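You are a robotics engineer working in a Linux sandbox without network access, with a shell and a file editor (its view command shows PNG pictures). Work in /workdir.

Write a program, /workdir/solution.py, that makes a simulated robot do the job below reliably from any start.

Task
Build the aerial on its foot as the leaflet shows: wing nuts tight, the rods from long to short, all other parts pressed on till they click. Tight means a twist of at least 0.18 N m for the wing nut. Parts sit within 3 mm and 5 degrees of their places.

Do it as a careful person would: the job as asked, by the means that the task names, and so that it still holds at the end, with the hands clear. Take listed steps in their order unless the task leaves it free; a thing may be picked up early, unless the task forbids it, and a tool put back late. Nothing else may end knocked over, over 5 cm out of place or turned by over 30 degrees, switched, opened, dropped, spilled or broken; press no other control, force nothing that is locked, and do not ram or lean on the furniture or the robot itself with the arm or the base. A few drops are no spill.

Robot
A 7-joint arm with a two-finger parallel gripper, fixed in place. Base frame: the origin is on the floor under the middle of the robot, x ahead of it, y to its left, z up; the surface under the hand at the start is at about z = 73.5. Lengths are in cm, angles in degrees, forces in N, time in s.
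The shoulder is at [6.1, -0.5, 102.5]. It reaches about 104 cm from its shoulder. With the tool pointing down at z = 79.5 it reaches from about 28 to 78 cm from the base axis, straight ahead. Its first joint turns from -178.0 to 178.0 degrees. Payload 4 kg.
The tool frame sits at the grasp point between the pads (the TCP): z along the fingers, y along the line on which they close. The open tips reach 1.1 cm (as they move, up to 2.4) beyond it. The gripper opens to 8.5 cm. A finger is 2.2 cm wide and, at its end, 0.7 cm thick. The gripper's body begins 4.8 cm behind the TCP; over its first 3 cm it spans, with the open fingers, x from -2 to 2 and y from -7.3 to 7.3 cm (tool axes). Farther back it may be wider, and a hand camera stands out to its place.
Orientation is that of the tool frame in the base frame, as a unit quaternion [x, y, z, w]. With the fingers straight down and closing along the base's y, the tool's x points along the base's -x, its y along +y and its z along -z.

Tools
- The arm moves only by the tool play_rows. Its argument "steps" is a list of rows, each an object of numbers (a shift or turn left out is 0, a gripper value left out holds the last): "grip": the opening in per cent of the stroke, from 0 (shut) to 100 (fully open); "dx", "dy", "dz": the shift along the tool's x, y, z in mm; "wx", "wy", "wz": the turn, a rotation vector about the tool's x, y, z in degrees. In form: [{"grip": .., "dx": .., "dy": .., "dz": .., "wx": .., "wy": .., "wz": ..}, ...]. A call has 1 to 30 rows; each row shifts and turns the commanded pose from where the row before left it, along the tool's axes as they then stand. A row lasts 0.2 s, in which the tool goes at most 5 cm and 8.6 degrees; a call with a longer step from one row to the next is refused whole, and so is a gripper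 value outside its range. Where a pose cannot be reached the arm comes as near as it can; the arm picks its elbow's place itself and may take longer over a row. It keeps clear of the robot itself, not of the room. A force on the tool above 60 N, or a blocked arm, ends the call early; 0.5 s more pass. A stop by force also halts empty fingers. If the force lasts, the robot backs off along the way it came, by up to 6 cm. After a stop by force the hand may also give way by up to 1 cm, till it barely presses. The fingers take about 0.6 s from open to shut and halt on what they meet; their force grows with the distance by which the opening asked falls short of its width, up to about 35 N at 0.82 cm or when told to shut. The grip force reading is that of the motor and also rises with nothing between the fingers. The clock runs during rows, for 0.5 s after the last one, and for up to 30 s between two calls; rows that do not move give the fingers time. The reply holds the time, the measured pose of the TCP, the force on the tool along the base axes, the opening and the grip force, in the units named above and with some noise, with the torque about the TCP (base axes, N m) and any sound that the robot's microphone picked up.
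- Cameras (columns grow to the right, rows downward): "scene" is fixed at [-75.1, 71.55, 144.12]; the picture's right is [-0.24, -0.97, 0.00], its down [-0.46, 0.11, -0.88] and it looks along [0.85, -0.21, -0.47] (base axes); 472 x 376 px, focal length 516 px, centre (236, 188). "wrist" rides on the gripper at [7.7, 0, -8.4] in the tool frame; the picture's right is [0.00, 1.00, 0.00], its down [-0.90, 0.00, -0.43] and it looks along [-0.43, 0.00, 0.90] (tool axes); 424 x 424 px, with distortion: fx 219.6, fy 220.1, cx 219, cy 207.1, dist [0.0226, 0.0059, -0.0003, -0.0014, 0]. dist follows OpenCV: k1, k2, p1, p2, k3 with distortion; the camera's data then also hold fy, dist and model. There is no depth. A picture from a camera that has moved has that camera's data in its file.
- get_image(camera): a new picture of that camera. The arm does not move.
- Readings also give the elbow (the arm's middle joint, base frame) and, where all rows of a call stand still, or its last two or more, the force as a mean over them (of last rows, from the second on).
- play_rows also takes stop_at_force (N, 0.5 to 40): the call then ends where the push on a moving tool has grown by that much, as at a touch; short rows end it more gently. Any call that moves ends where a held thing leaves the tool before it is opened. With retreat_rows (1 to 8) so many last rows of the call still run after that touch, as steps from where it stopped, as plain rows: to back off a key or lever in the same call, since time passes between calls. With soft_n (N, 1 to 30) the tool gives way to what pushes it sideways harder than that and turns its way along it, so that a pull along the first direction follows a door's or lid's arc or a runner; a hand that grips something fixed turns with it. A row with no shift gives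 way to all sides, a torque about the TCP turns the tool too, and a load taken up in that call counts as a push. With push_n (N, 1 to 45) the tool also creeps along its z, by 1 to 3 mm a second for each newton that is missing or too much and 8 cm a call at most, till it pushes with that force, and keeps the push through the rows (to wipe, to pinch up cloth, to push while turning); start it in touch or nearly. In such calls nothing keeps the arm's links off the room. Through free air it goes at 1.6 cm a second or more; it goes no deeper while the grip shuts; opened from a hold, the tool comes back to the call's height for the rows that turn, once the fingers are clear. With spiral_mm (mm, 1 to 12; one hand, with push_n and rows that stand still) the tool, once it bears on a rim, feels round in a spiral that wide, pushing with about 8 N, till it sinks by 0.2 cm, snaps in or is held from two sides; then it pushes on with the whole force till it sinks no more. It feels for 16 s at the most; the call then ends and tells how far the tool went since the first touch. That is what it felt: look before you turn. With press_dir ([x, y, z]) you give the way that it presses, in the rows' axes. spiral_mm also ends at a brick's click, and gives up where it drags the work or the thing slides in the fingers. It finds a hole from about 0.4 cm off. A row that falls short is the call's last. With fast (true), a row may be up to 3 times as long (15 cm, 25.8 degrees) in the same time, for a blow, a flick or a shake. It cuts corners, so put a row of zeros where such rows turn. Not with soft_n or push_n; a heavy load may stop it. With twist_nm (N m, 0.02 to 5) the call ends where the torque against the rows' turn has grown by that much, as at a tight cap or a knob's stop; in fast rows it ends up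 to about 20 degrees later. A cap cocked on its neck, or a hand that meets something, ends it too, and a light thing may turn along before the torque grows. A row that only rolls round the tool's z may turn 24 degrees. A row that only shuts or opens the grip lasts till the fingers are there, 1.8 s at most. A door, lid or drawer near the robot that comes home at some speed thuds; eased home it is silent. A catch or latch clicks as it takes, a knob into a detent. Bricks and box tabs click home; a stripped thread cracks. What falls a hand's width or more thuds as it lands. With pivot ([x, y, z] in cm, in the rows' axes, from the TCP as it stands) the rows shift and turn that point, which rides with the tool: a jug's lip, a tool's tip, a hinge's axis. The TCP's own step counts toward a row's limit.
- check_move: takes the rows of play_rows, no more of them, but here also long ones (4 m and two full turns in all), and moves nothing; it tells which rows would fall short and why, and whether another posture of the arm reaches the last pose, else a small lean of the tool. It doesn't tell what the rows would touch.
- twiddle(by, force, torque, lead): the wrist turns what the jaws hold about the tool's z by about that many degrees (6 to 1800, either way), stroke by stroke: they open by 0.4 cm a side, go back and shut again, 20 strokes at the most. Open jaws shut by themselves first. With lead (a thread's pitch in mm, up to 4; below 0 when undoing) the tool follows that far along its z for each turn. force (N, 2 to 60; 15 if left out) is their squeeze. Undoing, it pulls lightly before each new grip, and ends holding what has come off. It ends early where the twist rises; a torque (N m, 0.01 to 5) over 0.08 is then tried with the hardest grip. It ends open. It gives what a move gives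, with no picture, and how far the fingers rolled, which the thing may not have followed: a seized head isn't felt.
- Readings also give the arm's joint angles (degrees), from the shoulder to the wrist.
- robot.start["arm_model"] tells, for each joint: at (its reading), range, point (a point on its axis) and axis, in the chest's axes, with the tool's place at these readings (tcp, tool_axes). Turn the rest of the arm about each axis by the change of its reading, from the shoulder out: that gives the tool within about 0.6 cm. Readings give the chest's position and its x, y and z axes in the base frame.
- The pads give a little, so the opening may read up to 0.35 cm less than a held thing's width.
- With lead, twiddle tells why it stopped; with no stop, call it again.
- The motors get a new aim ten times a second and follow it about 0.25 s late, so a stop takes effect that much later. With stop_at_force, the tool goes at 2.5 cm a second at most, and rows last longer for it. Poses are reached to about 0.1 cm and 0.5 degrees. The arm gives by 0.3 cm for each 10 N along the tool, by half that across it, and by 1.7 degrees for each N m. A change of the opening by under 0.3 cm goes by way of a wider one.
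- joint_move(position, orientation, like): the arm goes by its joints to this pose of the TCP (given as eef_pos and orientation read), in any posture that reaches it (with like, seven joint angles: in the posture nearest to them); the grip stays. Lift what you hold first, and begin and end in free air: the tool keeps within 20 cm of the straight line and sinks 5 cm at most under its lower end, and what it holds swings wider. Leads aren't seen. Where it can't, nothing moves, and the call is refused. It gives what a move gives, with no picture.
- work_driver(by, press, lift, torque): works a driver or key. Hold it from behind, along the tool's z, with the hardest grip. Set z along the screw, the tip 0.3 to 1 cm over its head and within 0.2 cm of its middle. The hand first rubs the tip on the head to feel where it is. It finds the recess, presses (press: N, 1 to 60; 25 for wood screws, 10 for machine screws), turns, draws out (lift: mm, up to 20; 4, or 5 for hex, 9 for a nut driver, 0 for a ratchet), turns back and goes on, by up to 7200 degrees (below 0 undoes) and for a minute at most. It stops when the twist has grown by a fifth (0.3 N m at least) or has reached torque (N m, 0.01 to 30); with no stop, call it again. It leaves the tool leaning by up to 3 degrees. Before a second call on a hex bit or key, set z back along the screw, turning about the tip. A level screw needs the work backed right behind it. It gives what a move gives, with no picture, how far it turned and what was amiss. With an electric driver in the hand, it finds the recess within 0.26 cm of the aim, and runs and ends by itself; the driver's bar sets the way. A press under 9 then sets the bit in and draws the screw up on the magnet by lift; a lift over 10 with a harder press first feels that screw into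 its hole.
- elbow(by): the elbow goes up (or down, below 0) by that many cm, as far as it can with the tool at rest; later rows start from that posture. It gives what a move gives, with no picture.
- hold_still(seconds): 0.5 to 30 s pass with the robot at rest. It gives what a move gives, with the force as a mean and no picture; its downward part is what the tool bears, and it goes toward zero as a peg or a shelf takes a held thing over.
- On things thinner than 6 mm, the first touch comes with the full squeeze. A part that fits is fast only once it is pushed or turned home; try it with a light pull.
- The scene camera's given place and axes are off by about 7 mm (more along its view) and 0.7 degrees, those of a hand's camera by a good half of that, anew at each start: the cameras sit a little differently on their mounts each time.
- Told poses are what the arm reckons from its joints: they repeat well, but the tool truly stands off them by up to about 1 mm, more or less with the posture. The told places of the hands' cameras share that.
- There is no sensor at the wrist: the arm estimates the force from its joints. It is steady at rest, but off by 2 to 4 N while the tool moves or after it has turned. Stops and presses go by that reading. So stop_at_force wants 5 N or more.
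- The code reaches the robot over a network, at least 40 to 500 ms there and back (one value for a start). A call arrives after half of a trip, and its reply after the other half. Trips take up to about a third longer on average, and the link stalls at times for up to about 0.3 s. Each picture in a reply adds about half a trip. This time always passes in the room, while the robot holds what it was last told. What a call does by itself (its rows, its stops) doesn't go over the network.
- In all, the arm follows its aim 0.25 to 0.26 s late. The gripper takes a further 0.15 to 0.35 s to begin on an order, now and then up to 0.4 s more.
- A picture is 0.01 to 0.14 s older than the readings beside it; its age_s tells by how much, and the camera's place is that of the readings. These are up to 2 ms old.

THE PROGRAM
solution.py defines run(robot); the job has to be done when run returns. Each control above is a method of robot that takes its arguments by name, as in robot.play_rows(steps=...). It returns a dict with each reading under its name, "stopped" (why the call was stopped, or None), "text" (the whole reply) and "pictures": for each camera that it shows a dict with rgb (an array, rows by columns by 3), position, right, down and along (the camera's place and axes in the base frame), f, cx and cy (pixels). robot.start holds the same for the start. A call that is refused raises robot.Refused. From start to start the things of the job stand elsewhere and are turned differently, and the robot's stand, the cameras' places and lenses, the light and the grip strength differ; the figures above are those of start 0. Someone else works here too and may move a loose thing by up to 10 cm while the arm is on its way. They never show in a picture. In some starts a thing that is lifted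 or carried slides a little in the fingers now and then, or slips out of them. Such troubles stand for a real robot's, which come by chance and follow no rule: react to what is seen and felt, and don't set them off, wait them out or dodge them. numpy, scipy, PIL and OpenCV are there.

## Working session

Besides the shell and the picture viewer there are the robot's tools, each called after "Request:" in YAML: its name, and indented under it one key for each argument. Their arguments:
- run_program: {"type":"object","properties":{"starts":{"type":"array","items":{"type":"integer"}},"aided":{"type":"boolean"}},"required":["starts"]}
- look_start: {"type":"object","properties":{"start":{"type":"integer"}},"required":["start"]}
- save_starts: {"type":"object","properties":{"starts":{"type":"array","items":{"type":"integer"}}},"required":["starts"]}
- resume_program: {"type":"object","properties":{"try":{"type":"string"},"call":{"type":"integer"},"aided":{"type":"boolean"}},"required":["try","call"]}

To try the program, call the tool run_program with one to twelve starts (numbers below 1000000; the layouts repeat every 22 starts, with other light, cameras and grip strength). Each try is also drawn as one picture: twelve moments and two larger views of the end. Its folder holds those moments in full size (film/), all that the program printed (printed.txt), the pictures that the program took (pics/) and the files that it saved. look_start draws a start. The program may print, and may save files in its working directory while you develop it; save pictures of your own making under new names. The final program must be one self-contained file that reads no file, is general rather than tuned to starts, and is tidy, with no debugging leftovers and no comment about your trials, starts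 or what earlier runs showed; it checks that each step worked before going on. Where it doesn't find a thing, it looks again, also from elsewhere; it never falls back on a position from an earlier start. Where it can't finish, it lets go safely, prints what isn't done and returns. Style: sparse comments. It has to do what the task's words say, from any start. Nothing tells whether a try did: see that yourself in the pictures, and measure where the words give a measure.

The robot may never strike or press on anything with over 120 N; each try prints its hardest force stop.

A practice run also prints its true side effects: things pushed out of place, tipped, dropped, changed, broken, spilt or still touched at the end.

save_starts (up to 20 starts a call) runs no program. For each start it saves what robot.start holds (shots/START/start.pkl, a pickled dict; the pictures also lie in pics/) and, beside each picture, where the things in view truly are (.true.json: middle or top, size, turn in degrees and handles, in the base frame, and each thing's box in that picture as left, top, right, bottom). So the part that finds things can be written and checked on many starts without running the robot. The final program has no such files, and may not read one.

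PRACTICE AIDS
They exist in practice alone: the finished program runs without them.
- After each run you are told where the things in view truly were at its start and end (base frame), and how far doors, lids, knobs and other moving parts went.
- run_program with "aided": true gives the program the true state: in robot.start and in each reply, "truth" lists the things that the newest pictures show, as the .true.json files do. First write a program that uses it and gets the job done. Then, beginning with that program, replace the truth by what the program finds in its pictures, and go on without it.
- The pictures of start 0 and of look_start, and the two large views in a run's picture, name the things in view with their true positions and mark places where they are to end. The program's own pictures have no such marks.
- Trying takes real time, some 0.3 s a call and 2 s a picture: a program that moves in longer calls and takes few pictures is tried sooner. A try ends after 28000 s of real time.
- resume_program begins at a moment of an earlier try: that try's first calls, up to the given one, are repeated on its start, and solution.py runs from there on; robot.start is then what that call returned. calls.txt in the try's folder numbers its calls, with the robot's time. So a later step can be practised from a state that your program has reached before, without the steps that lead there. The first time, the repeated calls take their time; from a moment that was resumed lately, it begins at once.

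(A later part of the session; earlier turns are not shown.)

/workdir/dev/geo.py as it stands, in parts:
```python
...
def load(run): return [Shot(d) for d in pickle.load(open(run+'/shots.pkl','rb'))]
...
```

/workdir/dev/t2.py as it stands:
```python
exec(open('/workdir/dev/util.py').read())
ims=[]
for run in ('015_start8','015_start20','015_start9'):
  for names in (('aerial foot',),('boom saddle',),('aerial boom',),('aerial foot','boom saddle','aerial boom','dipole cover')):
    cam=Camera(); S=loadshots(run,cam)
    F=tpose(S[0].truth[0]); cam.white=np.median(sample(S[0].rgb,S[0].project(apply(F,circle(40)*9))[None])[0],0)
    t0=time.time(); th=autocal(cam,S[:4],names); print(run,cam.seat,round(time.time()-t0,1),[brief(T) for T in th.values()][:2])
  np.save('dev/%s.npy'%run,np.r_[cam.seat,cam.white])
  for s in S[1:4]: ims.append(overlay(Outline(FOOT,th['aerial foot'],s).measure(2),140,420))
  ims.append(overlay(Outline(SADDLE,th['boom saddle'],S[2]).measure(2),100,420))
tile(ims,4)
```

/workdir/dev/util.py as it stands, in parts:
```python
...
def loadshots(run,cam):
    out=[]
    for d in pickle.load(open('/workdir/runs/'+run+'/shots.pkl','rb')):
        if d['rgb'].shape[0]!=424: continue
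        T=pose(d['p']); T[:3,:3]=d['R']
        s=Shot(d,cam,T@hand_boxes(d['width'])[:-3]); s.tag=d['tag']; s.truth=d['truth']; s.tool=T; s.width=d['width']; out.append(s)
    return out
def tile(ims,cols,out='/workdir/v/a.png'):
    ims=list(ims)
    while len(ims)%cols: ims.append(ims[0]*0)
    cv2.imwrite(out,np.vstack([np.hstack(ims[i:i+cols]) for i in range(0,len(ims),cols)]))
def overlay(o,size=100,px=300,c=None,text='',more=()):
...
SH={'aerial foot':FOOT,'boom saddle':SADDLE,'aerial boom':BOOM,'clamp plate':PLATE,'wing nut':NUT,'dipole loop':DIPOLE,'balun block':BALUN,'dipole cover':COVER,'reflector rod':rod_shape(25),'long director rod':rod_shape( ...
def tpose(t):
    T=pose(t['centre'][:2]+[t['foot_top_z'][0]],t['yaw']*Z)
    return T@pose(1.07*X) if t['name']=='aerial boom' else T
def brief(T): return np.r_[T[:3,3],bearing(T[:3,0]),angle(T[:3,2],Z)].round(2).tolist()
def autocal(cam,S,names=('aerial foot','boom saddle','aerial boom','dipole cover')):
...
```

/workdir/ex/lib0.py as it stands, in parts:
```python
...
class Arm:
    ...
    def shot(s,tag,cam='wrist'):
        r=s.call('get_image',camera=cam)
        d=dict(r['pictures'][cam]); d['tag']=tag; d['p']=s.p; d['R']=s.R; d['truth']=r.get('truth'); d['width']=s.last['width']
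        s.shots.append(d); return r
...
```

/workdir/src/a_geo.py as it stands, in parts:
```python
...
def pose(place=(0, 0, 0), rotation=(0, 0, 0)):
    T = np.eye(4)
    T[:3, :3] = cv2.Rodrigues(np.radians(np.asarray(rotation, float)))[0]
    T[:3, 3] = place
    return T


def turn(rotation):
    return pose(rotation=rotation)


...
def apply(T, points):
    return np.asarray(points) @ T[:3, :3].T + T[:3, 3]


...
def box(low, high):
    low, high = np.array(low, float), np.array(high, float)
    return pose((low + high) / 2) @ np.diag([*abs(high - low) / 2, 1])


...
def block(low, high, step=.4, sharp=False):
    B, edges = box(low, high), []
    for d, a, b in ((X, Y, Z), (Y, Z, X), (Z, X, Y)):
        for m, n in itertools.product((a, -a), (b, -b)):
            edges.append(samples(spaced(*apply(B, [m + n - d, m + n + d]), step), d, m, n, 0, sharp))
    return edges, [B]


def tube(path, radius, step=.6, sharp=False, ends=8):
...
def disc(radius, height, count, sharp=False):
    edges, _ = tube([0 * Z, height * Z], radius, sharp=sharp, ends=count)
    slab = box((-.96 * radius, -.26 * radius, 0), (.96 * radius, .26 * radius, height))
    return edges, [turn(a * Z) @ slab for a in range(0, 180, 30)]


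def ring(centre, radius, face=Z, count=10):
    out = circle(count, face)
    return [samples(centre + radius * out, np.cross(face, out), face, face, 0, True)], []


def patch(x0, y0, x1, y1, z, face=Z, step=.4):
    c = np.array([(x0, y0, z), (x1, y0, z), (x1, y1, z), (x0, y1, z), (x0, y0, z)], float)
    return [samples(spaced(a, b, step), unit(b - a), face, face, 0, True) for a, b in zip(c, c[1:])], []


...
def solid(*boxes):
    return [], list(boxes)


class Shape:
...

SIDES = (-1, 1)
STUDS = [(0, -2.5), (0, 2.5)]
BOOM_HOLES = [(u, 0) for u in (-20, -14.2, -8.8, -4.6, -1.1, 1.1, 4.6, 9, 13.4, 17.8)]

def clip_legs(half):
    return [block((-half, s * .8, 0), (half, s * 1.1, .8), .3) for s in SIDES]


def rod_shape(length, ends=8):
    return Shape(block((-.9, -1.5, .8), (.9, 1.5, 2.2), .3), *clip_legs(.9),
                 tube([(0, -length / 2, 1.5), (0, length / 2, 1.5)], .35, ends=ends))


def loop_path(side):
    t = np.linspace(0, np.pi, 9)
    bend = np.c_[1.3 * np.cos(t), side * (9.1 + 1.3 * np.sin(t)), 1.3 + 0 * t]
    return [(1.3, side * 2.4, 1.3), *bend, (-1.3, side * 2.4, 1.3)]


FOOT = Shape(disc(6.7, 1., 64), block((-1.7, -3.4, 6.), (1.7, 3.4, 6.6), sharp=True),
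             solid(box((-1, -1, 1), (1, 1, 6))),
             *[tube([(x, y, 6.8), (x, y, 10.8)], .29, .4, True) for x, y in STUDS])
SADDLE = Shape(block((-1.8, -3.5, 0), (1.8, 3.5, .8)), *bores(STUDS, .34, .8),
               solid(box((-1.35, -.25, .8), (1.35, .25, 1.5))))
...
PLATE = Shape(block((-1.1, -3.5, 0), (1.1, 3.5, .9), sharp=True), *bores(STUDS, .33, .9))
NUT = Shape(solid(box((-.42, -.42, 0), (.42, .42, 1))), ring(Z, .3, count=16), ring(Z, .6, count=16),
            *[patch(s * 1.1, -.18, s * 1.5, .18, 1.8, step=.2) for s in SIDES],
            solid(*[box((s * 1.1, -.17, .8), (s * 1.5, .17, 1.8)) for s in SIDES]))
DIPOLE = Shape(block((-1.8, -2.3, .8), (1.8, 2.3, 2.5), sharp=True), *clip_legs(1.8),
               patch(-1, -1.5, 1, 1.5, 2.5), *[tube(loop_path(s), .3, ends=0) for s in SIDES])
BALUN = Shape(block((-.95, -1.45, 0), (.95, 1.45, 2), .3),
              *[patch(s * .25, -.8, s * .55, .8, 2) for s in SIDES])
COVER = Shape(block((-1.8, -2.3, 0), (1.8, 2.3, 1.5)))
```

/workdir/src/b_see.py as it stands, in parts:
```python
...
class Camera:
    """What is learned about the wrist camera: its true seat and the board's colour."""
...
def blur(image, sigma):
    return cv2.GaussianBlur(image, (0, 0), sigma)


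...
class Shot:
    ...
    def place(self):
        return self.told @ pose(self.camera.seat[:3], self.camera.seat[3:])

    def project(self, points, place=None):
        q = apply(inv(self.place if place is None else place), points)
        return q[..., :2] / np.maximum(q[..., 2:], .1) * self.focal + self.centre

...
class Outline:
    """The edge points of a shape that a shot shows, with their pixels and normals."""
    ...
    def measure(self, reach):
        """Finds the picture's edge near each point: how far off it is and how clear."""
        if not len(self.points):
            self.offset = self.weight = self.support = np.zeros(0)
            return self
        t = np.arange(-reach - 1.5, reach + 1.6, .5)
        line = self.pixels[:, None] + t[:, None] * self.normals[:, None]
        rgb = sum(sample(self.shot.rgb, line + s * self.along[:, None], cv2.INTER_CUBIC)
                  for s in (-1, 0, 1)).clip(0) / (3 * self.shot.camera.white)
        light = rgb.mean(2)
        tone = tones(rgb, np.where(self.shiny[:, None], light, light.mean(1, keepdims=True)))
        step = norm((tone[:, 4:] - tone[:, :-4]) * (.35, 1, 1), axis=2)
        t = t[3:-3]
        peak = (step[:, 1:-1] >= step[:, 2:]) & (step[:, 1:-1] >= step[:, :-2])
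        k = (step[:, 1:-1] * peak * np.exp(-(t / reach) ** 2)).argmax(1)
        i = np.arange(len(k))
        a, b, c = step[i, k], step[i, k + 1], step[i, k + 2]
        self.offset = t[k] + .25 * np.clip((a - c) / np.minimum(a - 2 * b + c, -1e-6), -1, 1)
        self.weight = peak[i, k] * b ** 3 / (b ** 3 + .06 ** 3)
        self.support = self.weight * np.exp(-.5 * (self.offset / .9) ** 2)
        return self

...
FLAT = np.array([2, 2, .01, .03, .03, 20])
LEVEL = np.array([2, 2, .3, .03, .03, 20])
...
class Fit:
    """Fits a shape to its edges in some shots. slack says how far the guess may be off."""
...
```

View /workdir/v/a.png

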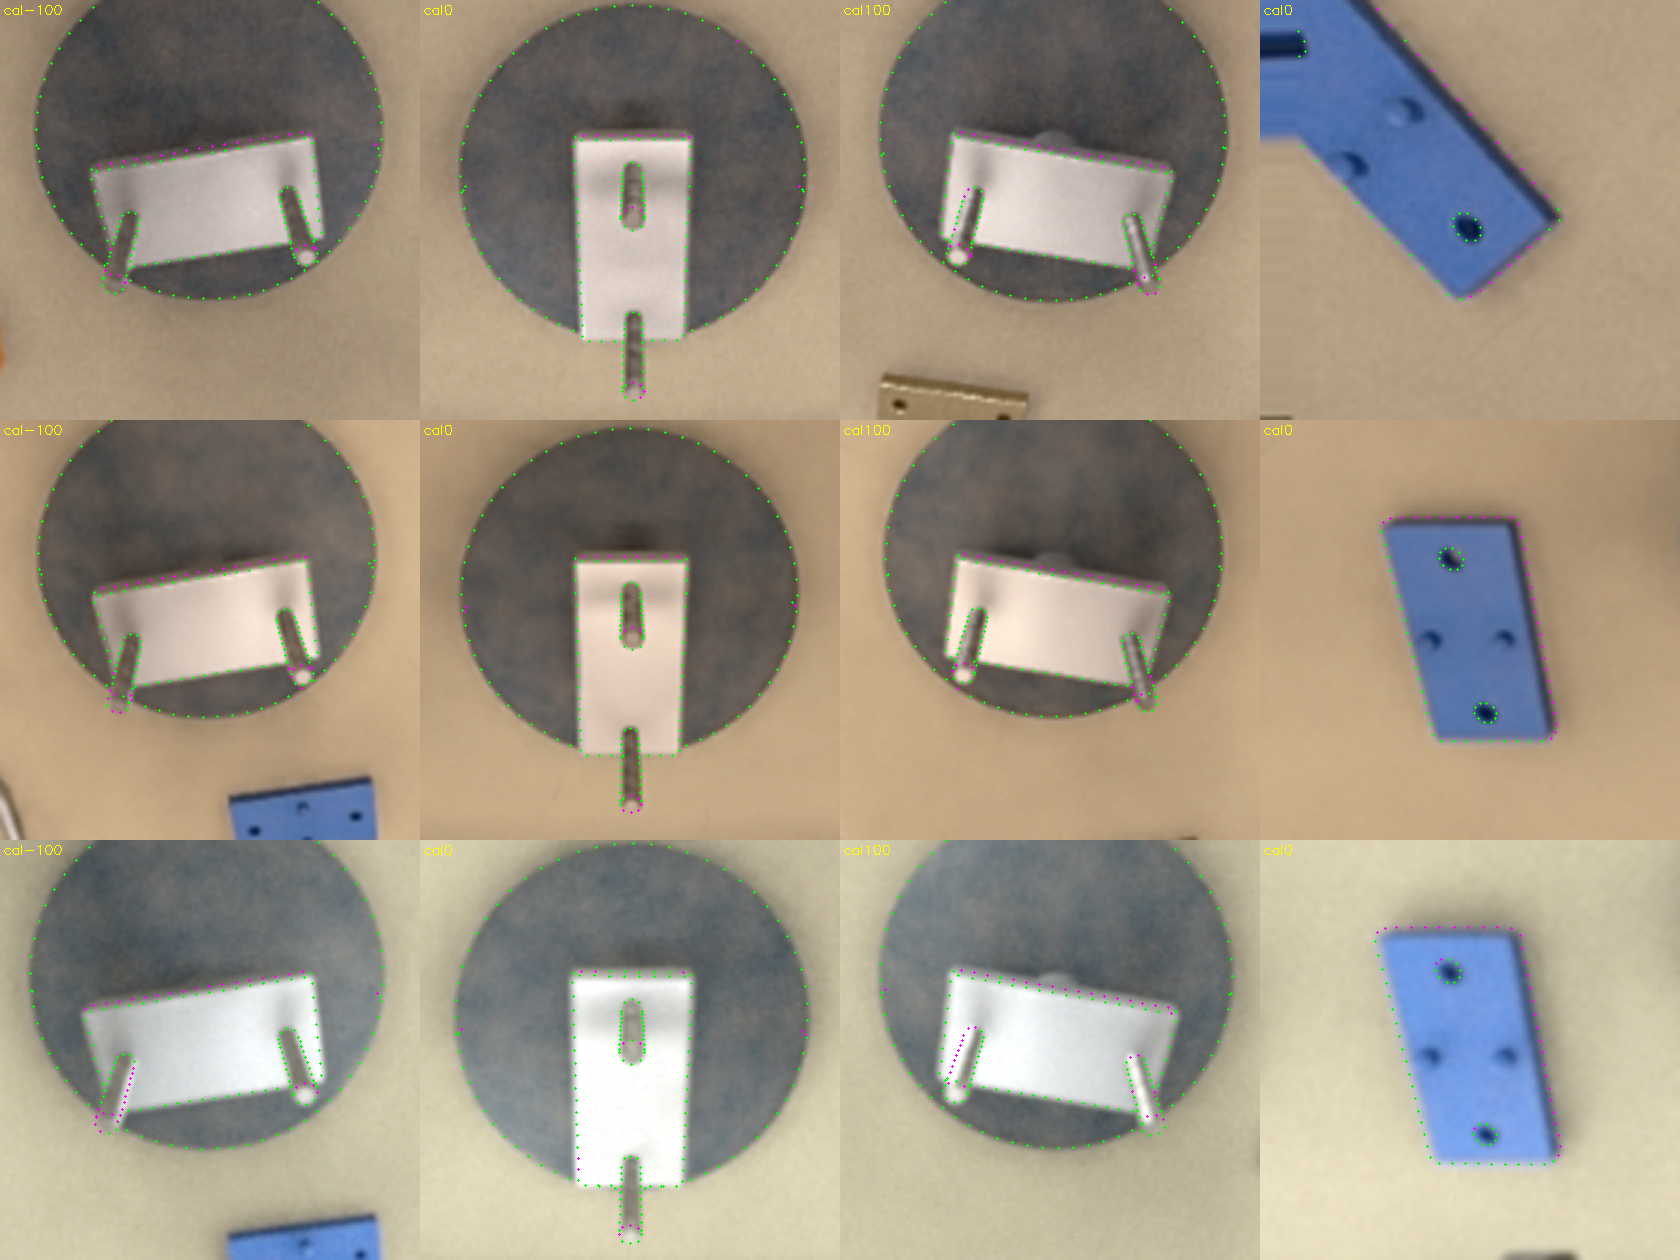

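```bash
cd /workdir; cat > dev/t3.py <<'E'
exec(open('/workdir/dev/util.py').read())
for run in ('005_start0','015_start8','015_start20','015_start9','014_start2','014_start13','014_start11','014_start3'):
    cam=Camera(); S=loadshots(run,cam)
    s=[s for s in S if s.tag in('cal0','saddle_45_-25','sv3')][0]
    g=s.rgb[258:272,118:150,1]; P=[]
    for r in g:
        m=(r[:4].mean()+r[-4:].mean())/2; k=np.argmax(r>m); x=k-1+(m-r[k-1])/(r[k]-r[k-1])
        P.append(np.interp(x+np.arange(-5,6),np.arange(len(r)),r))
    print(run,np.median(P,0).round(0),'noise',(s.rgb[170:200,60:100]-blur(s.rgb,2)[170:200,60:100]).std((0,1)))
E
python3 dev/t3.py
```

```text
005_start0 [28. 28. 27. 26. 32. 62. 90. 92. 92. 91. 91.] noise [6.982 6.613 6.187]
015_start8 [ 34.  34.  34.  33.  48.  81.  99. 100. 100. 100. 100.] noise [1.504 1.545 1.525]
015_start20 [30. 30. 30. 30. 32. 54. 56. 57. 57. 57. 57.] noise [5.806 3.31  3.005]
015_start9 [ 49.  49.  48.  48.  60.  92. 125. 140. 142. 143. 142.] noise [6.18  4.497 5.44 ]
014_start2 [ 27.  28.  27.  24.  32.  92. 133. 133. 130. 132. 132.] noise [17.21  17.211 17.44 ]
014_start13 [ 33.  34.  33.  33.  53.  99. 136. 145. 146. 147. 147.] noise [0.797 0.797 0.792]
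014_start11 [72. 72. 72. 72. 72. 72. 72. 72. 72. 72. 72.] noise [2.12  1.942 1.724]
014_start3 [28. 28. 28. 28. 26. 36. 72. 81. 80. 78. 77.] noise [20.217 20.618 21.277]
```

```bash
cd /workdir; sed -i 's/\* (.35, 1, 1), axis=2)/* (LUMW, 1, 1), axis=2)/' src/b_see.py; cat > dev/t4.py <<'E'
exec(open('/workdir/dev/util.py').read())
import re
for LUMW in (.35,.6,1.0,1.5):
    cam=Camera(); S=loadshots('005_start0',cam); cam.white=np.array([150,134,96],np.float32)
    sel=lambda r:[s for s in S if re.search(r,s.tag)]
    for nm,names in (('all',('aerial foot','boom saddle','dipole cover')),('foot',('aerial foot',)),('sad',('boom saddle',)),('cov',('dipole cover',)),('boom',('aerial boom',))):
        cam.seat=np.load('dev/e0.npy'); th=autocal(cam,sel('foot|saddle|cover|balun|nut_(2|92)|boom(0|-8)'),names); print(LUMW,nm,cam.seat)
        if nm=='all': seat=cam.seat
    cam.seat=seat
    tr={t['name']:tpose(t) for s in sel('nut_2_0|saddle_45_0|plate|dip_77_0') for t in s.truth if t['centre'][1]>25 and t['centre'][0]<55}
    for n in ('aerial foot','boom saddle','clamp plate','wing nut','balun block','dipole cover','dipole loop','aerial boom'):
        bl=[tr['aerial foot']@FOOT.solids] if n!='aerial foot' else []
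        fs=[Fit(SH[n],tr[n],[s],FLAT,bl) for s in S if norm(s.place[:3,3]-tr[n][:3,3])<28]
        fs=[f for f in fs if f.lines[0].share>.6]; P=np.array([brief(f.pose) for f in fs])
        print('   ',n,len(fs),P.std(0)[[0,1,3]],np.mean([f.score for f in fs]).round(2),np.min([f.score for f in fs]).round(2))
E
python3 dev/t4.py
```

```text
0.35 all [0.31  0.169 0.34  0.18  0.125 0.246]
0.35 foot [0.311 0.191 0.541 0.217 0.17  0.057]
0.35 sad [0.286 0.152 0.339 0.162 0.173 0.243]
0.35 cov [ 0.372  0.161  0.279  0.108 -0.146  0.15 ]
0.35 boom [0.319 0.118 0.359 0.078 0.103 0.178]
    aerial foot 5 [0.02  0.029 0.134] 0.71 0.7
    boom saddle 12 [0.034 0.031 0.083] 0.83 0.66
    clamp plate 4 [0.018 0.015 0.188] 0.82 0.79
    wing nut 15 [0.051 0.029 1.159] 0.73 0.68
    balun block 18 [0.023 0.021 0.263] 0.85 0.74
    dipole cover 19 [0.145 0.114 2.994] 0.17 0.05
    dipole loop 6 [0.038 0.017 0.414] 0.66 0.62
    aerial boom 4 [0.012 0.013 0.018] 0.91 0.9
0.6 all [0.314 0.169 0.342 0.181 0.109 0.246]
0.6 foot [0.312 0.198 0.546 0.232 0.167 0.053]
0.6 sad [0.291 0.152 0.34  0.164 0.157 0.241]
0.6 cov [ 0.371  0.16   0.28   0.104 -0.141  0.15 ]
0.6 boom [0.319 0.119 0.359 0.08  0.103 0.178]
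    aerial foot 5 [0.021 0.032 0.133] 0.72 0.71
    boom saddle 12 [0.036 0.032 0.079] 0.85 0.68
    clamp plate 4 [0.014 0.014 0.164] 0.84 0.81
    wing nut 15 [0.05  0.028 1.064] 0.75 0.71
    balun block 18 [0.023 0.02  0.232] 0.85 0.74
    dipole cover 20 [0.111 0.103 2.686] 0.19 0.06
    dipole loop 6 [0.038 0.015 0.41 ] 0.67 0.63
    aerial boom 4 [0.012 0.013 0.018] 0.92 0.91
1.0 all [0.313 0.167 0.344 0.166 0.109 0.245]
1.0 foot [0.304 0.211 0.547 0.26  0.179 0.061]
1.0 sad [0.291 0.148 0.342 0.147 0.153 0.24 ]
1.0 cov [ 0.37   0.161  0.282  0.108 -0.135  0.144]
1.0 boom [0.318 0.119 0.359 0.08  0.105 0.177]
    aerial foot 5 [0.021 0.029 0.124] 0.73 0.71
    boom saddle 12 [0.037 0.031 0.075] 0.87 0.73
    clamp plate 4 [0.018 0.015 0.155] 0.85 0.8
    wing nut 15 [0.046 0.026 1.105] 0.76 0.7
    balun block 18 [0.022 0.02  0.219] 0.85 0.75
    dipole cover 20 [0.091 0.099 2.249] 0.22 0.1
    dipole loop 6 [0.033 0.021 0.413] 0.67 0.64
    aerial boom 4 [0.012 0.012 0.016] 0.93 0.91
1.5 all [0.314 0.167 0.344 0.164 0.104 0.244]
1.5 foot [0.303 0.213 0.549 0.264 0.18  0.061]
1.5 sad [0.293 0.146 0.342 0.138 0.146 0.238]
1.5 cov [ 0.37   0.159  0.283  0.1   -0.132  0.14 ]
1.5 boom [0.317 0.12  0.359 0.081 0.107 0.176]
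    aerial foot 5 [0.023 0.032 0.122] 0.73 0.71
    boom saddle 12 [0.039 0.031 0.082] 0.87 0.72
    clamp plate 4 [0.014 0.011 0.155] 0.85 0.8
    wing nut 15 [0.047 0.026 1.27 ] 0.77 0.7
    balun block 18 [0.022 0.02  0.216] 0.85 0.79
    dipole cover 21 [0.084 0.075 2.69 ] 0.26 0.11
    dipole loop 6 [0.035 0.016 0.386] 0.68 0.65
    aerial boom 4 [0.015 0.012 0.016] 0.93 0.91
```

```bash
cd /workdir; sed -i 's/(LUMW, 1, 1)/(.6, 1, 1)/' src/b_see.py; cat > dev/t5.py <<'E'
exec(open('/workdir/dev/util.py').read())
import re
def dims(name,make,p,cases,slack=FLAT,size=100):
    p=np.array(p,float); Ts=[c[0] for c in cases]
    for step in (.1,.06,.03,.02):
        fs=[Fit(make(p,*c[2:]),T,c[1],slack) for T,c in zip(Ts,cases)]; Ts=[f.pose for f in fs]
        def sc(q): return np.hstack([Outline(sh,T,s).measure(2).support for T,c in zip(Ts,cases) for sh in [make(q,*c[2:])] for s in c[1]]).mean()
        for k in range(len(p)):
            ds=np.arange(-2,3)*step; p[k]+=ds[np.argmax([sc(p+d*np.eye(len(p))[k])-abs(d)*.01 for d in ds])]
    print(name,p,[round(f.score,2) for f in fs],[brief(T) for T in Ts])
    return [overlay(o,size,280,o.shot.project(apply(f.pose,f.shape.middle))) for f in fs for o in f.lines]
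cam=Camera(); S=loadshots('005_start0',cam); cam.white=np.array([150,134,96],np.float32); cam.seat=np.array([.305,.155,.35,.14,.13,.23])
sel=lambda r:[s for s in S if re.search(r,s.tag)]
def other(run):
    c=Camera(); x=np.load('dev/%s.npy'%run); c.seat=x[:6]; c.white=x[6:].astype(np.float32); Q=loadshots(run,c); autocal(c,Q[:4],('aerial boom','boom saddle')); print(c.seat); return Q
A,B,C=[other('015_start%d'%k) for k in (8,20,9)]
ims=[]
ims+=dims('foot',lambda p:Shape(disc(p[0],p[1],64),patch(-p[2],-p[3],p[2],p[3],p[4]),solid(box((-1.65,-3.35,6),(1.65,3.35,6.2))),*[tube([(x,y,7),(x,y,p[5])],p[6],.4,True) for x,y in STUDS]),[6.7,1,1.7,3.4,6.6,10.8,.29],[(pose([45.2,37.1,74.6],-44.7*Z),sel('foot'))],size=160)[:3]
ims+=dims('balun',lambda p:Shape(block((-.95,-1.45,0),(.95,1.45,2),.3),*[patch(s*p[0],-p[2],s*p[1],p[2],2) for s in SIDES]),[.25,.55,.8],[(pose([39.4,53.9,74.6],143*Z),sel('balun|nut_45'))],size=70)[:3]
ims+=dims('nut',lambda p:Shape(solid(box((-.42,-.42,0),(.42,.42,.7))),ring(p[0]*Z,p[1],count=16),ring(p[0]*Z,p[2],count=16),*[patch(s*p[3],-p[5],s*p[4],p[5],p[6],step=.2) for s in SIDES]),[1,.3,.6,1.1,1.5,.18,1.8],[(pose([39.2,61.3,74.6],92*Z),sel('nut|balun_-37'))],size=60)[:6]
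def dip(p):
    def lp(side):
        t=np.linspace(0,np.pi,9); b=np.c_[p[0]*np.cos(t),side*(p[1]-p[0]+p[0]*np.sin(t)),p[2]+0*t]
        return [(p[0],side*2.4,p[2]),*b,(-p[0],side*2.4,p[2])]
    return Shape(block((-p[4],-p[5],p[6]),(p[4],p[5],2.5),sharp=True),patch(-p[7],-p[8],p[7],p[8],2.5),*[tube(lp(s),p[3],ends=0) for s in SIDES])
ims+=dims('dip',dip,[1.3,10.4,1.3,.3,1.8,2.3,.8,1,1.5],[(pose([12.9,71.4,73.5],122*Z),sel('dip_(122|77|32)'))],size=200)[:6]
def rod(p,L): return Shape(block((-p[0],-p[1],p[2]),(p[0],p[1],p[3]),.3),*clip_legs(p[7]),tube([(0,-L/2-p[6],p[4]),(0,L/2+p[6],p[4])],p[5]))
r=lambda Q:[s for s in Q if s.tag.startswith('rod')]
o=dims('rod',rod,[.9,1.5,.8,2.2,1.5,.35,0,.9],[(pose([66.3,-4,75.7],-12*Z)@turn(180*Y),r(B),13),(pose([70.8,25.1,74.6],43*Z),r(C),18)],LEVEL,90)
ims+=o[:6]+o[7:13]
tile(ims,6)
E
time python3 dev/t5.py
```

```text
[-0.016 -0.113  0.148 -0.076 -0.127 -0.01 ]
[-0.172 -0.196 -0.556 -0.288  0.127 -0.027]
[ 0.054  0.536  0.627  0.214 -0.23  -0.113]
foot [ 6.78  1.02  1.7   3.4   6.59 10.8   0.29] [np.float64(0.87)] [[45.14, 37.1, 74.58, -44.56, 0.02]]
balun [0.27 0.55 0.71] [np.float64(0.92)] [[39.36, 53.88, 74.61, 142.88, 0.0]]
nut [1.   0.32 0.65 1.07 1.49 0.15 1.8 ] [np.float64(0.82)] [[39.22, 61.29, 74.58, 91.16, 0.0]]
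dip [ 1.4  10.65  1.33  0.22  1.8   2.3   0.87  0.97  1.5 ] [np.float64(0.78)] [[12.91, 71.35, 73.52, 121.22, 0.06]]
rod [ 0.86  1.45  0.82  2.01  1.5   0.35 -0.07  0.89] [np.float64(0.83), np.float64(0.72)] [[66.28, -4.01, 75.72, 168.51, 179.99], [70.88, 25.04, 74.8, 42.81, 0.02]]
real	0m11.019s
user	0m9.773s
sys	0m0.902s
```

View /workdir/v/a.png

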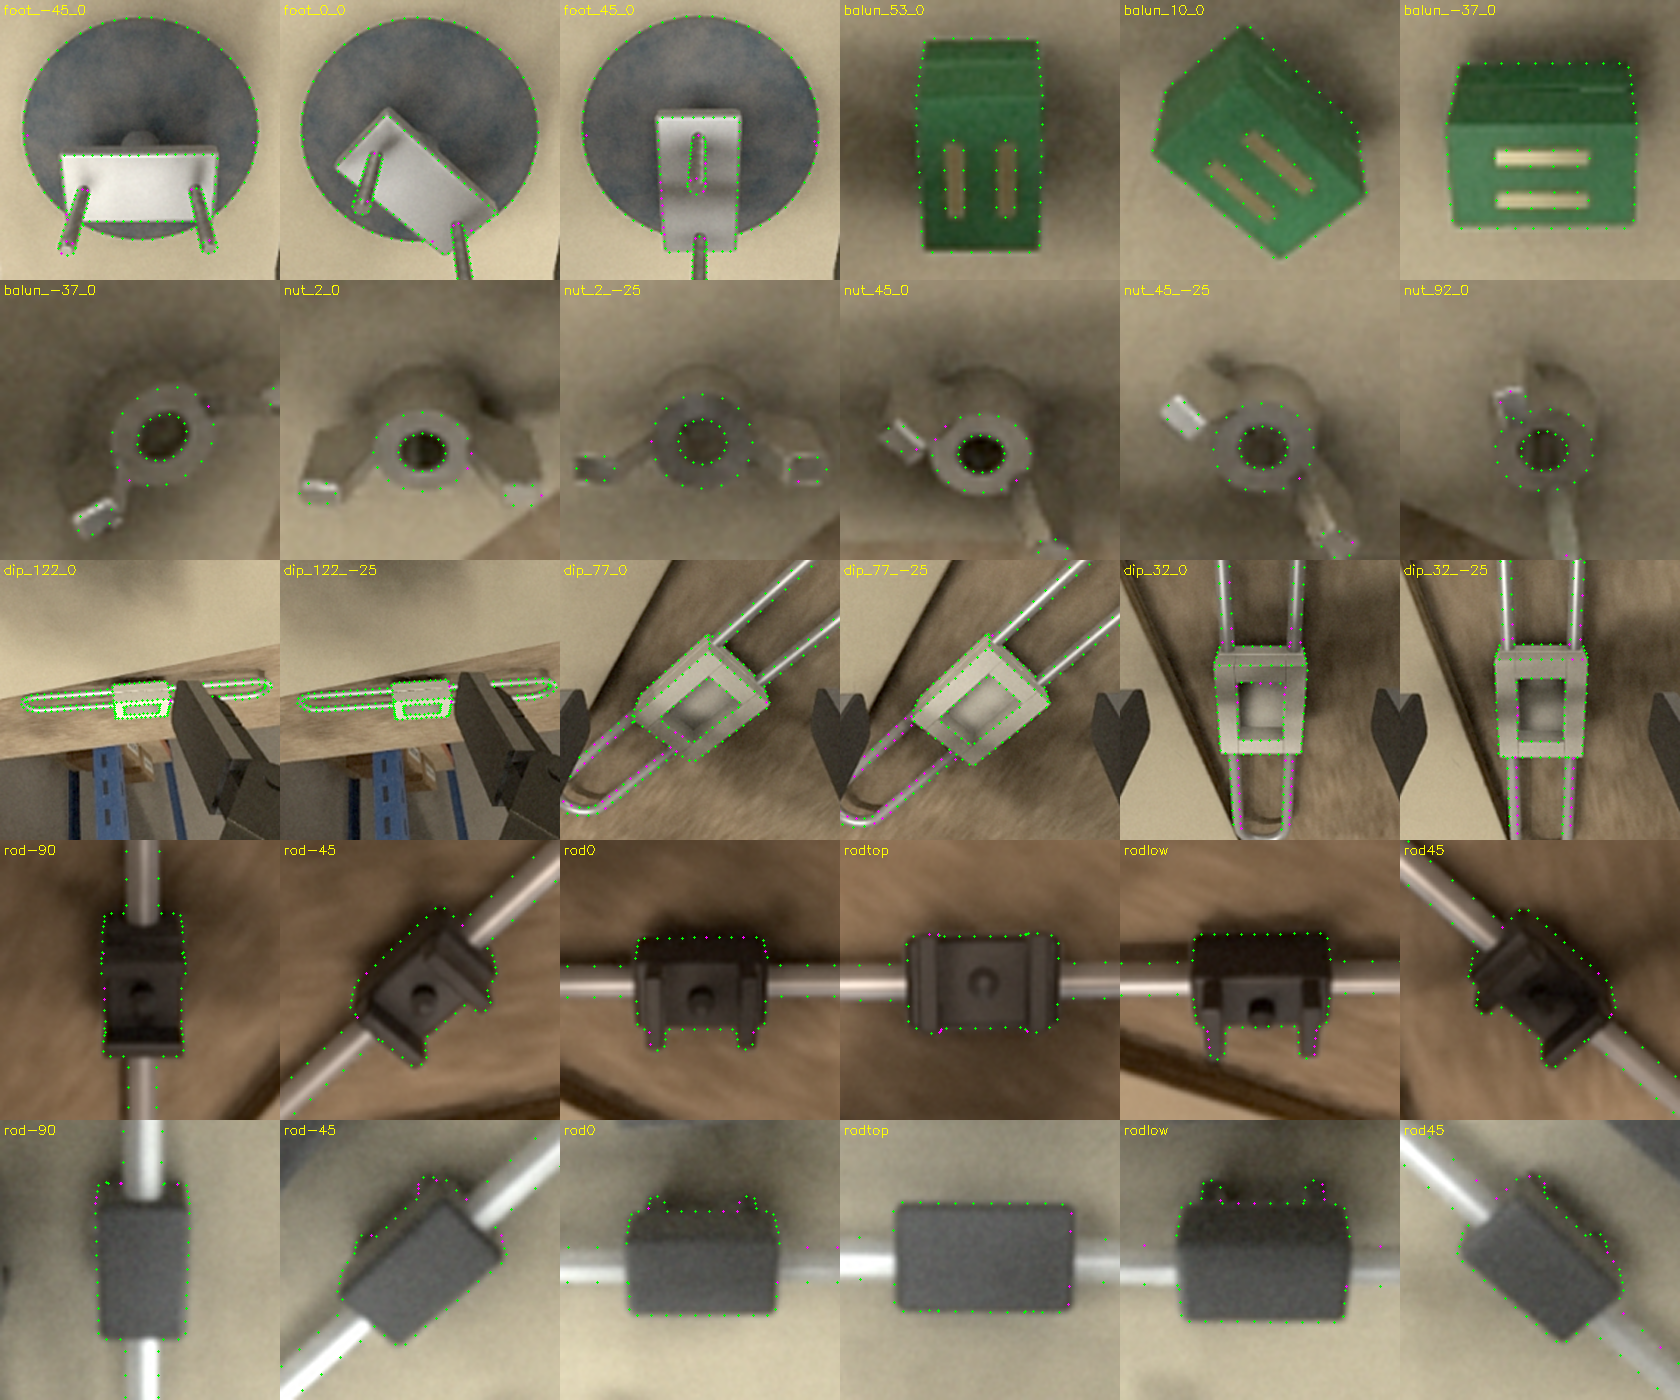

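```bash
cd /workdir; python3 - <<'E'
s=open('src/a_geo.py').read()
s=s.replace("""FOOT = Shape(disc(6.7, 1., 64), block((-1.7, -3.4, 6.), (1.7, 3.4, 6.6), sharp=True),
             solid(box((-1, -1, 1), (1, 1, 6))),
             *[tube([(x, y, 6.8), (x, y, 10.8)], .29, .4, True) for x, y in STUDS])""","""FOOT = Shape(disc(6.78, 1., 64), patch(-1.7, -3.4, 1.7, 3.4, 6.6),
             solid(box((-1, -1, 1), (1, 1, 6)), box((-1.7, -3.4, 5.9), (1.7, 3.4, 6.6))),
             *[tube([(x, y, 6.6), (x, y, 10.8)], .29, .3, True) for x, y in STUDS])""")
s=s.replace("patch(s * .25, -.8, s * .55, .8, 2)","patch(s * .27, -.7, s * .55, .7, 2, step=.3)")
s=s.replace("ring(Z, .3, count=16), ring(Z, .6, count=16)","ring(Z, .32, count=16), ring(Z, .65, count=16)").replace("patch(s * 1.1, -.18, s * 1.5, .18, 1.8","patch(s * 1.07, -.15, s * 1.5, .15, 1.8").replace("box((s * 1.1, -.17, .8), (s * 1.5, .17, 1.8))","box((s * 1.07, -.15, .7), (s * 1.5, .15, 1.8))")
open('src/a_geo.py','w').write(s)
s=open('dev/t5.py').read()
s=s.replace("('aerial boom','boom saddle')","('aerial boom','boom saddle','aerial foot')").replace("(.1,.06,.03,.02)","(.03,.03,.02,.02,.01)")
import re
s='\n'.join(l for l in s.split('\n') if not l.startswith(("ims+=dims('foot'","ims+=dims('balun'","ims+=dims('nut'")))
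s=s.replace("[1.3,10.4,1.3,.3,1.8,2.3,.8,1,1.5]","[1.3,10.4,1.25,.3,1.8,2.3,.85,1,1.5]").replace("122*Z),sel('dip_(122|77|32)')","121.6*Z),sel('dip_(77|32)')")
open('dev/t5.py','w').write(s)
E
python3 dev/t5.py; python3 dev/t2.py
```

```text
[-0.039 -0.104  0.164 -0.061 -0.12   0.12 ]
[-0.189 -0.173 -0.547 -0.255  0.156 -0.004]
[ 0.067  0.52   0.674  0.211 -0.272 -0.006]
dip [ 1.4  10.59  1.22  0.29  1.79  2.29  0.86  0.99  1.49] [np.float64(0.86)] [[12.9, 71.34, 73.52, 121.72, 0.02]]
rod [ 0.84  1.43  0.85  2.08  1.54  0.35 -0.08  0.88] [np.float64(0.83), np.float64(0.73)] [[66.28, -4.0, 75.77, 168.52, 179.99], [70.88, 25.04, 74.72, 42.68, 0.03]]
015_start8 [-0.053 -0.098  0.181 -0.047 -0.08   0.004] 0.2 [[51.89, 37.26, 74.6, -44.16, 0.02]]
015_start8 [ 0.148  0.038 -0.274  0.073 -0.422  0.017] 0.1 [[42.93, 56.77, 74.6, -10.83, 0.0]]
015_start8 [-0.032 -0.128  0.159 -0.1   -0.104  0.019] 0.2 [[42.87, 26.5, 74.6, -44.11, 0.01]]
015_start8 [-0.039 -0.102  0.15  -0.058 -0.122  0.129] 0.4 [[51.89, 37.26, 74.6, -44.28, 0.02], [43.12, 56.42, 74.6, -10.57, 0.0]]
015_start20 [-0.188 -0.16  -0.531 -0.225  0.152  0.084] 0.2 [[39.0, 35.94, 74.6, -44.17, 0.01]]
015_start20 [-0.081 -0.246 -0.889 -0.417 -0.057  0.012] 0.2 [[27.36, 43.66, 74.6, -44.2, 0.0]]
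015_start20 [-0.182 -0.2   -0.533 -0.292  0.129  0.044] 0.2 [[29.97, 25.18, 74.6, -44.01, 0.01]]
015_start20 [-0.186 -0.172 -0.549 -0.255  0.147  0.015] 0.4 [[39.0, 35.94, 74.6, -44.11, 0.01], [27.51, 43.54, 74.6, -44.26, 0.0]]
015_start9 [ 0.067  0.519  0.692  0.221 -0.277  0.017] 0.3 [[46.48, 36.56, 74.6, -45.5, 0.01]]
015_start9 [ 0.108  0.375  0.172 -0.183 -0.411 -0.015] 0.3 [[34.94, 44.59, 74.6, -45.56, 0.0]]
015_start9 [ 0.048  0.475  0.662  0.17  -0.215 -0.071] 0.2 [[37.23, 26.0, 74.6, -45.29, 0.0]]
015_start9 [ 0.074  0.526  0.672  0.223 -0.295  0.038] 0.4 [[46.48, 36.56, 74.6, -45.53, 0.01], [35.18, 44.46, 74.6, -45.49, 0.0]]
```

```bash
cd /workdir; python3 - <<'E'
s=open('src/a_geo.py').read()
s=s.replace("block((-half, s * .8, 0), (half, s * 1.1, .8), .3)","block((-half, s * .8, 0), (half, s * 1.1, .85), .3)")
s=s.replace("""    return Shape(block((-.9, -1.5, .8), (.9, 1.5, 2.2), .3), *clip_legs(.9),
                 tube([(0, -length / 2, 1.5), (0, length / 2, 1.5)], .35, ends=ends))""","""    return Shape(block((-.86, -1.45, .85), (.86, 1.45, 2.17), .3), *clip_legs(.86),
                 tube([(0, s * (length / 2 - .07), ROD_AXIS) for s in SIDES], .35, ends=ends))""")
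s=s.replace("SIDES = (-1, 1)\n","SIDES = (-1, 1)\nROD_AXIS = 1.55\n")
s=s.replace("""    bend = np.c_[1.3 * np.cos(t), side * (9.1 + 1.3 * np.sin(t)), 1.3 + 0 * t]
    return [(1.3, side * 2.4, 1.3), *bend, (-1.3, side * 2.4, 1.3)]""","""    bend = np.c_[1.4 * np.cos(t), side * (9.2 + 1.4 * np.sin(t)), 1.22 + 0 * t]
    return [(1.4, side * 2.4, 1.22), *bend, (-1.4, side * 2.4, 1.22)]""")
s=s.replace("block((-1.8, -2.3, .8), (1.8, 2.3, 2.5)","block((-1.8, -2.3, .85), (1.8, 2.3, 2.5)")
s=s.replace("block((-1.8, -3.5, 0), (1.8, 3.5, .8))","block((-1.8, -3.5, 0), (1.8, 3.5, .8), sharp=True)")
open('src/a_geo.py','w').write(s)
E
python3 dev/t2.py | awk 'NR%4==2'; sed -i 's/for LUMW in (.35,.6,1.0,1.5)/for LUMW in (0,)/' dev/t4.py; python3 dev/t4.py
cp src/a_geo.py /tmp/a.py; cp src/b_see.py /tmp/b.py
sed -i 's/(1.8, 3.5, .8), sharp=True)/(1.8, 3.5, .8))/' src/a_geo.py; sed -i 's/self.shiny = .*/self.shiny = e[:, 13] == 0/' src/b_see.py;  python3 dev/t2.py | awk 'NR%4==2'; python3 dev/t4.py; cp /tmp/a.py src/a_geo.py; cp /tmp/b.py src/b_see.py
```

```text
015_start8 [-0.001 -0.126 -0.033 -0.056 -0.161  0.022] 0.1 [[43.08, 56.5, 74.6, -10.72, 0.0]]
015_start20 [-0.171 -0.15  -0.663 -0.236  0.135 -0.056] 0.2 [[27.47, 43.55, 74.6, -43.9, 0.0]]
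015_start9 [ 0.026  0.502  0.585  0.148 -0.175 -0.106] 0.2 [[35.18, 44.4, 74.6, -45.21, 0.0]]
0 all [0.317 0.164 0.337 0.16  0.114 0.243]
0 foot [0.308 0.183 0.346 0.203 0.169 0.091]
0 sad [0.298 0.158 0.347 0.154 0.155 0.234]
0 cov [ 0.371  0.16   0.28   0.104 -0.141  0.15 ]
0 boom [0.319 0.119 0.359 0.08  0.103 0.178]
    aerial foot 5 [0.012 0.017 0.151] 0.9 0.85
    boom saddle 14 [0.019 0.017 0.179] 0.86 0.72
    clamp plate 4 [0.018 0.014 0.154] 0.84 0.82
    wing nut 15 [0.04  0.032 1.291] 0.77 0.7
    balun block 17 [0.025 0.024 0.221] 0.89 0.79
    dipole cover 20 [0.113 0.104 2.748] 0.2 0.06
    dipole loop 7 [0.021 0.028 0.082] 0.84 0.77
    aerial boom 4 [0.013 0.012 0.016] 0.92 0.91
015_start8 [ 0.32  -0.104 -0.588 -0.112 -0.741 -0.065] 0.1 [[42.85, 56.99, 74.6, -10.55, 0.0]]
015_start20 [-0.003 -0.267 -1.015 -0.474 -0.197 -0.038] 0.1 [[27.31, 43.7, 74.6, -44.11, 0.0]]
015_start9 [ 0.235  0.394  0.158 -0.099 -0.595 -0.134] 0.1 [[34.97, 44.6, 74.6, -45.48, 0.0]]
0 all [0.303 0.148 0.307 0.091 0.138 0.252]
0 foot [ 0.322  0.139 -0.006 -0.002  0.133  0.039]
0 sad [0.271 0.126 0.335 0.048 0.224 0.219]
0 cov [ 0.37   0.171  0.267  0.138 -0.172  0.211]
0 boom [0.319 0.119 0.359 0.08  0.103 0.178]
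    aerial foot 5 [0.015 0.021 0.19 ] 0.72 0.67
    boom saddle 12 [0.023 0.031 0.126] 0.85 0.7
    clamp plate 4 [0.03  0.016 0.123] 0.84 0.82
    wing nut 15 [0.024 0.024 1.366] 0.77 0.71
    balun block 17 [0.039 0.045 0.799] 0.84 0.79
    dipole cover 21 [0.099 0.113 3.83 ] 0.21 0.07
    dipole loop 7 [0.018 0.035 0.107] 0.83 0.76
    aerial boom 4 [0.019 0.016 0.019] 0.91 0.89
```

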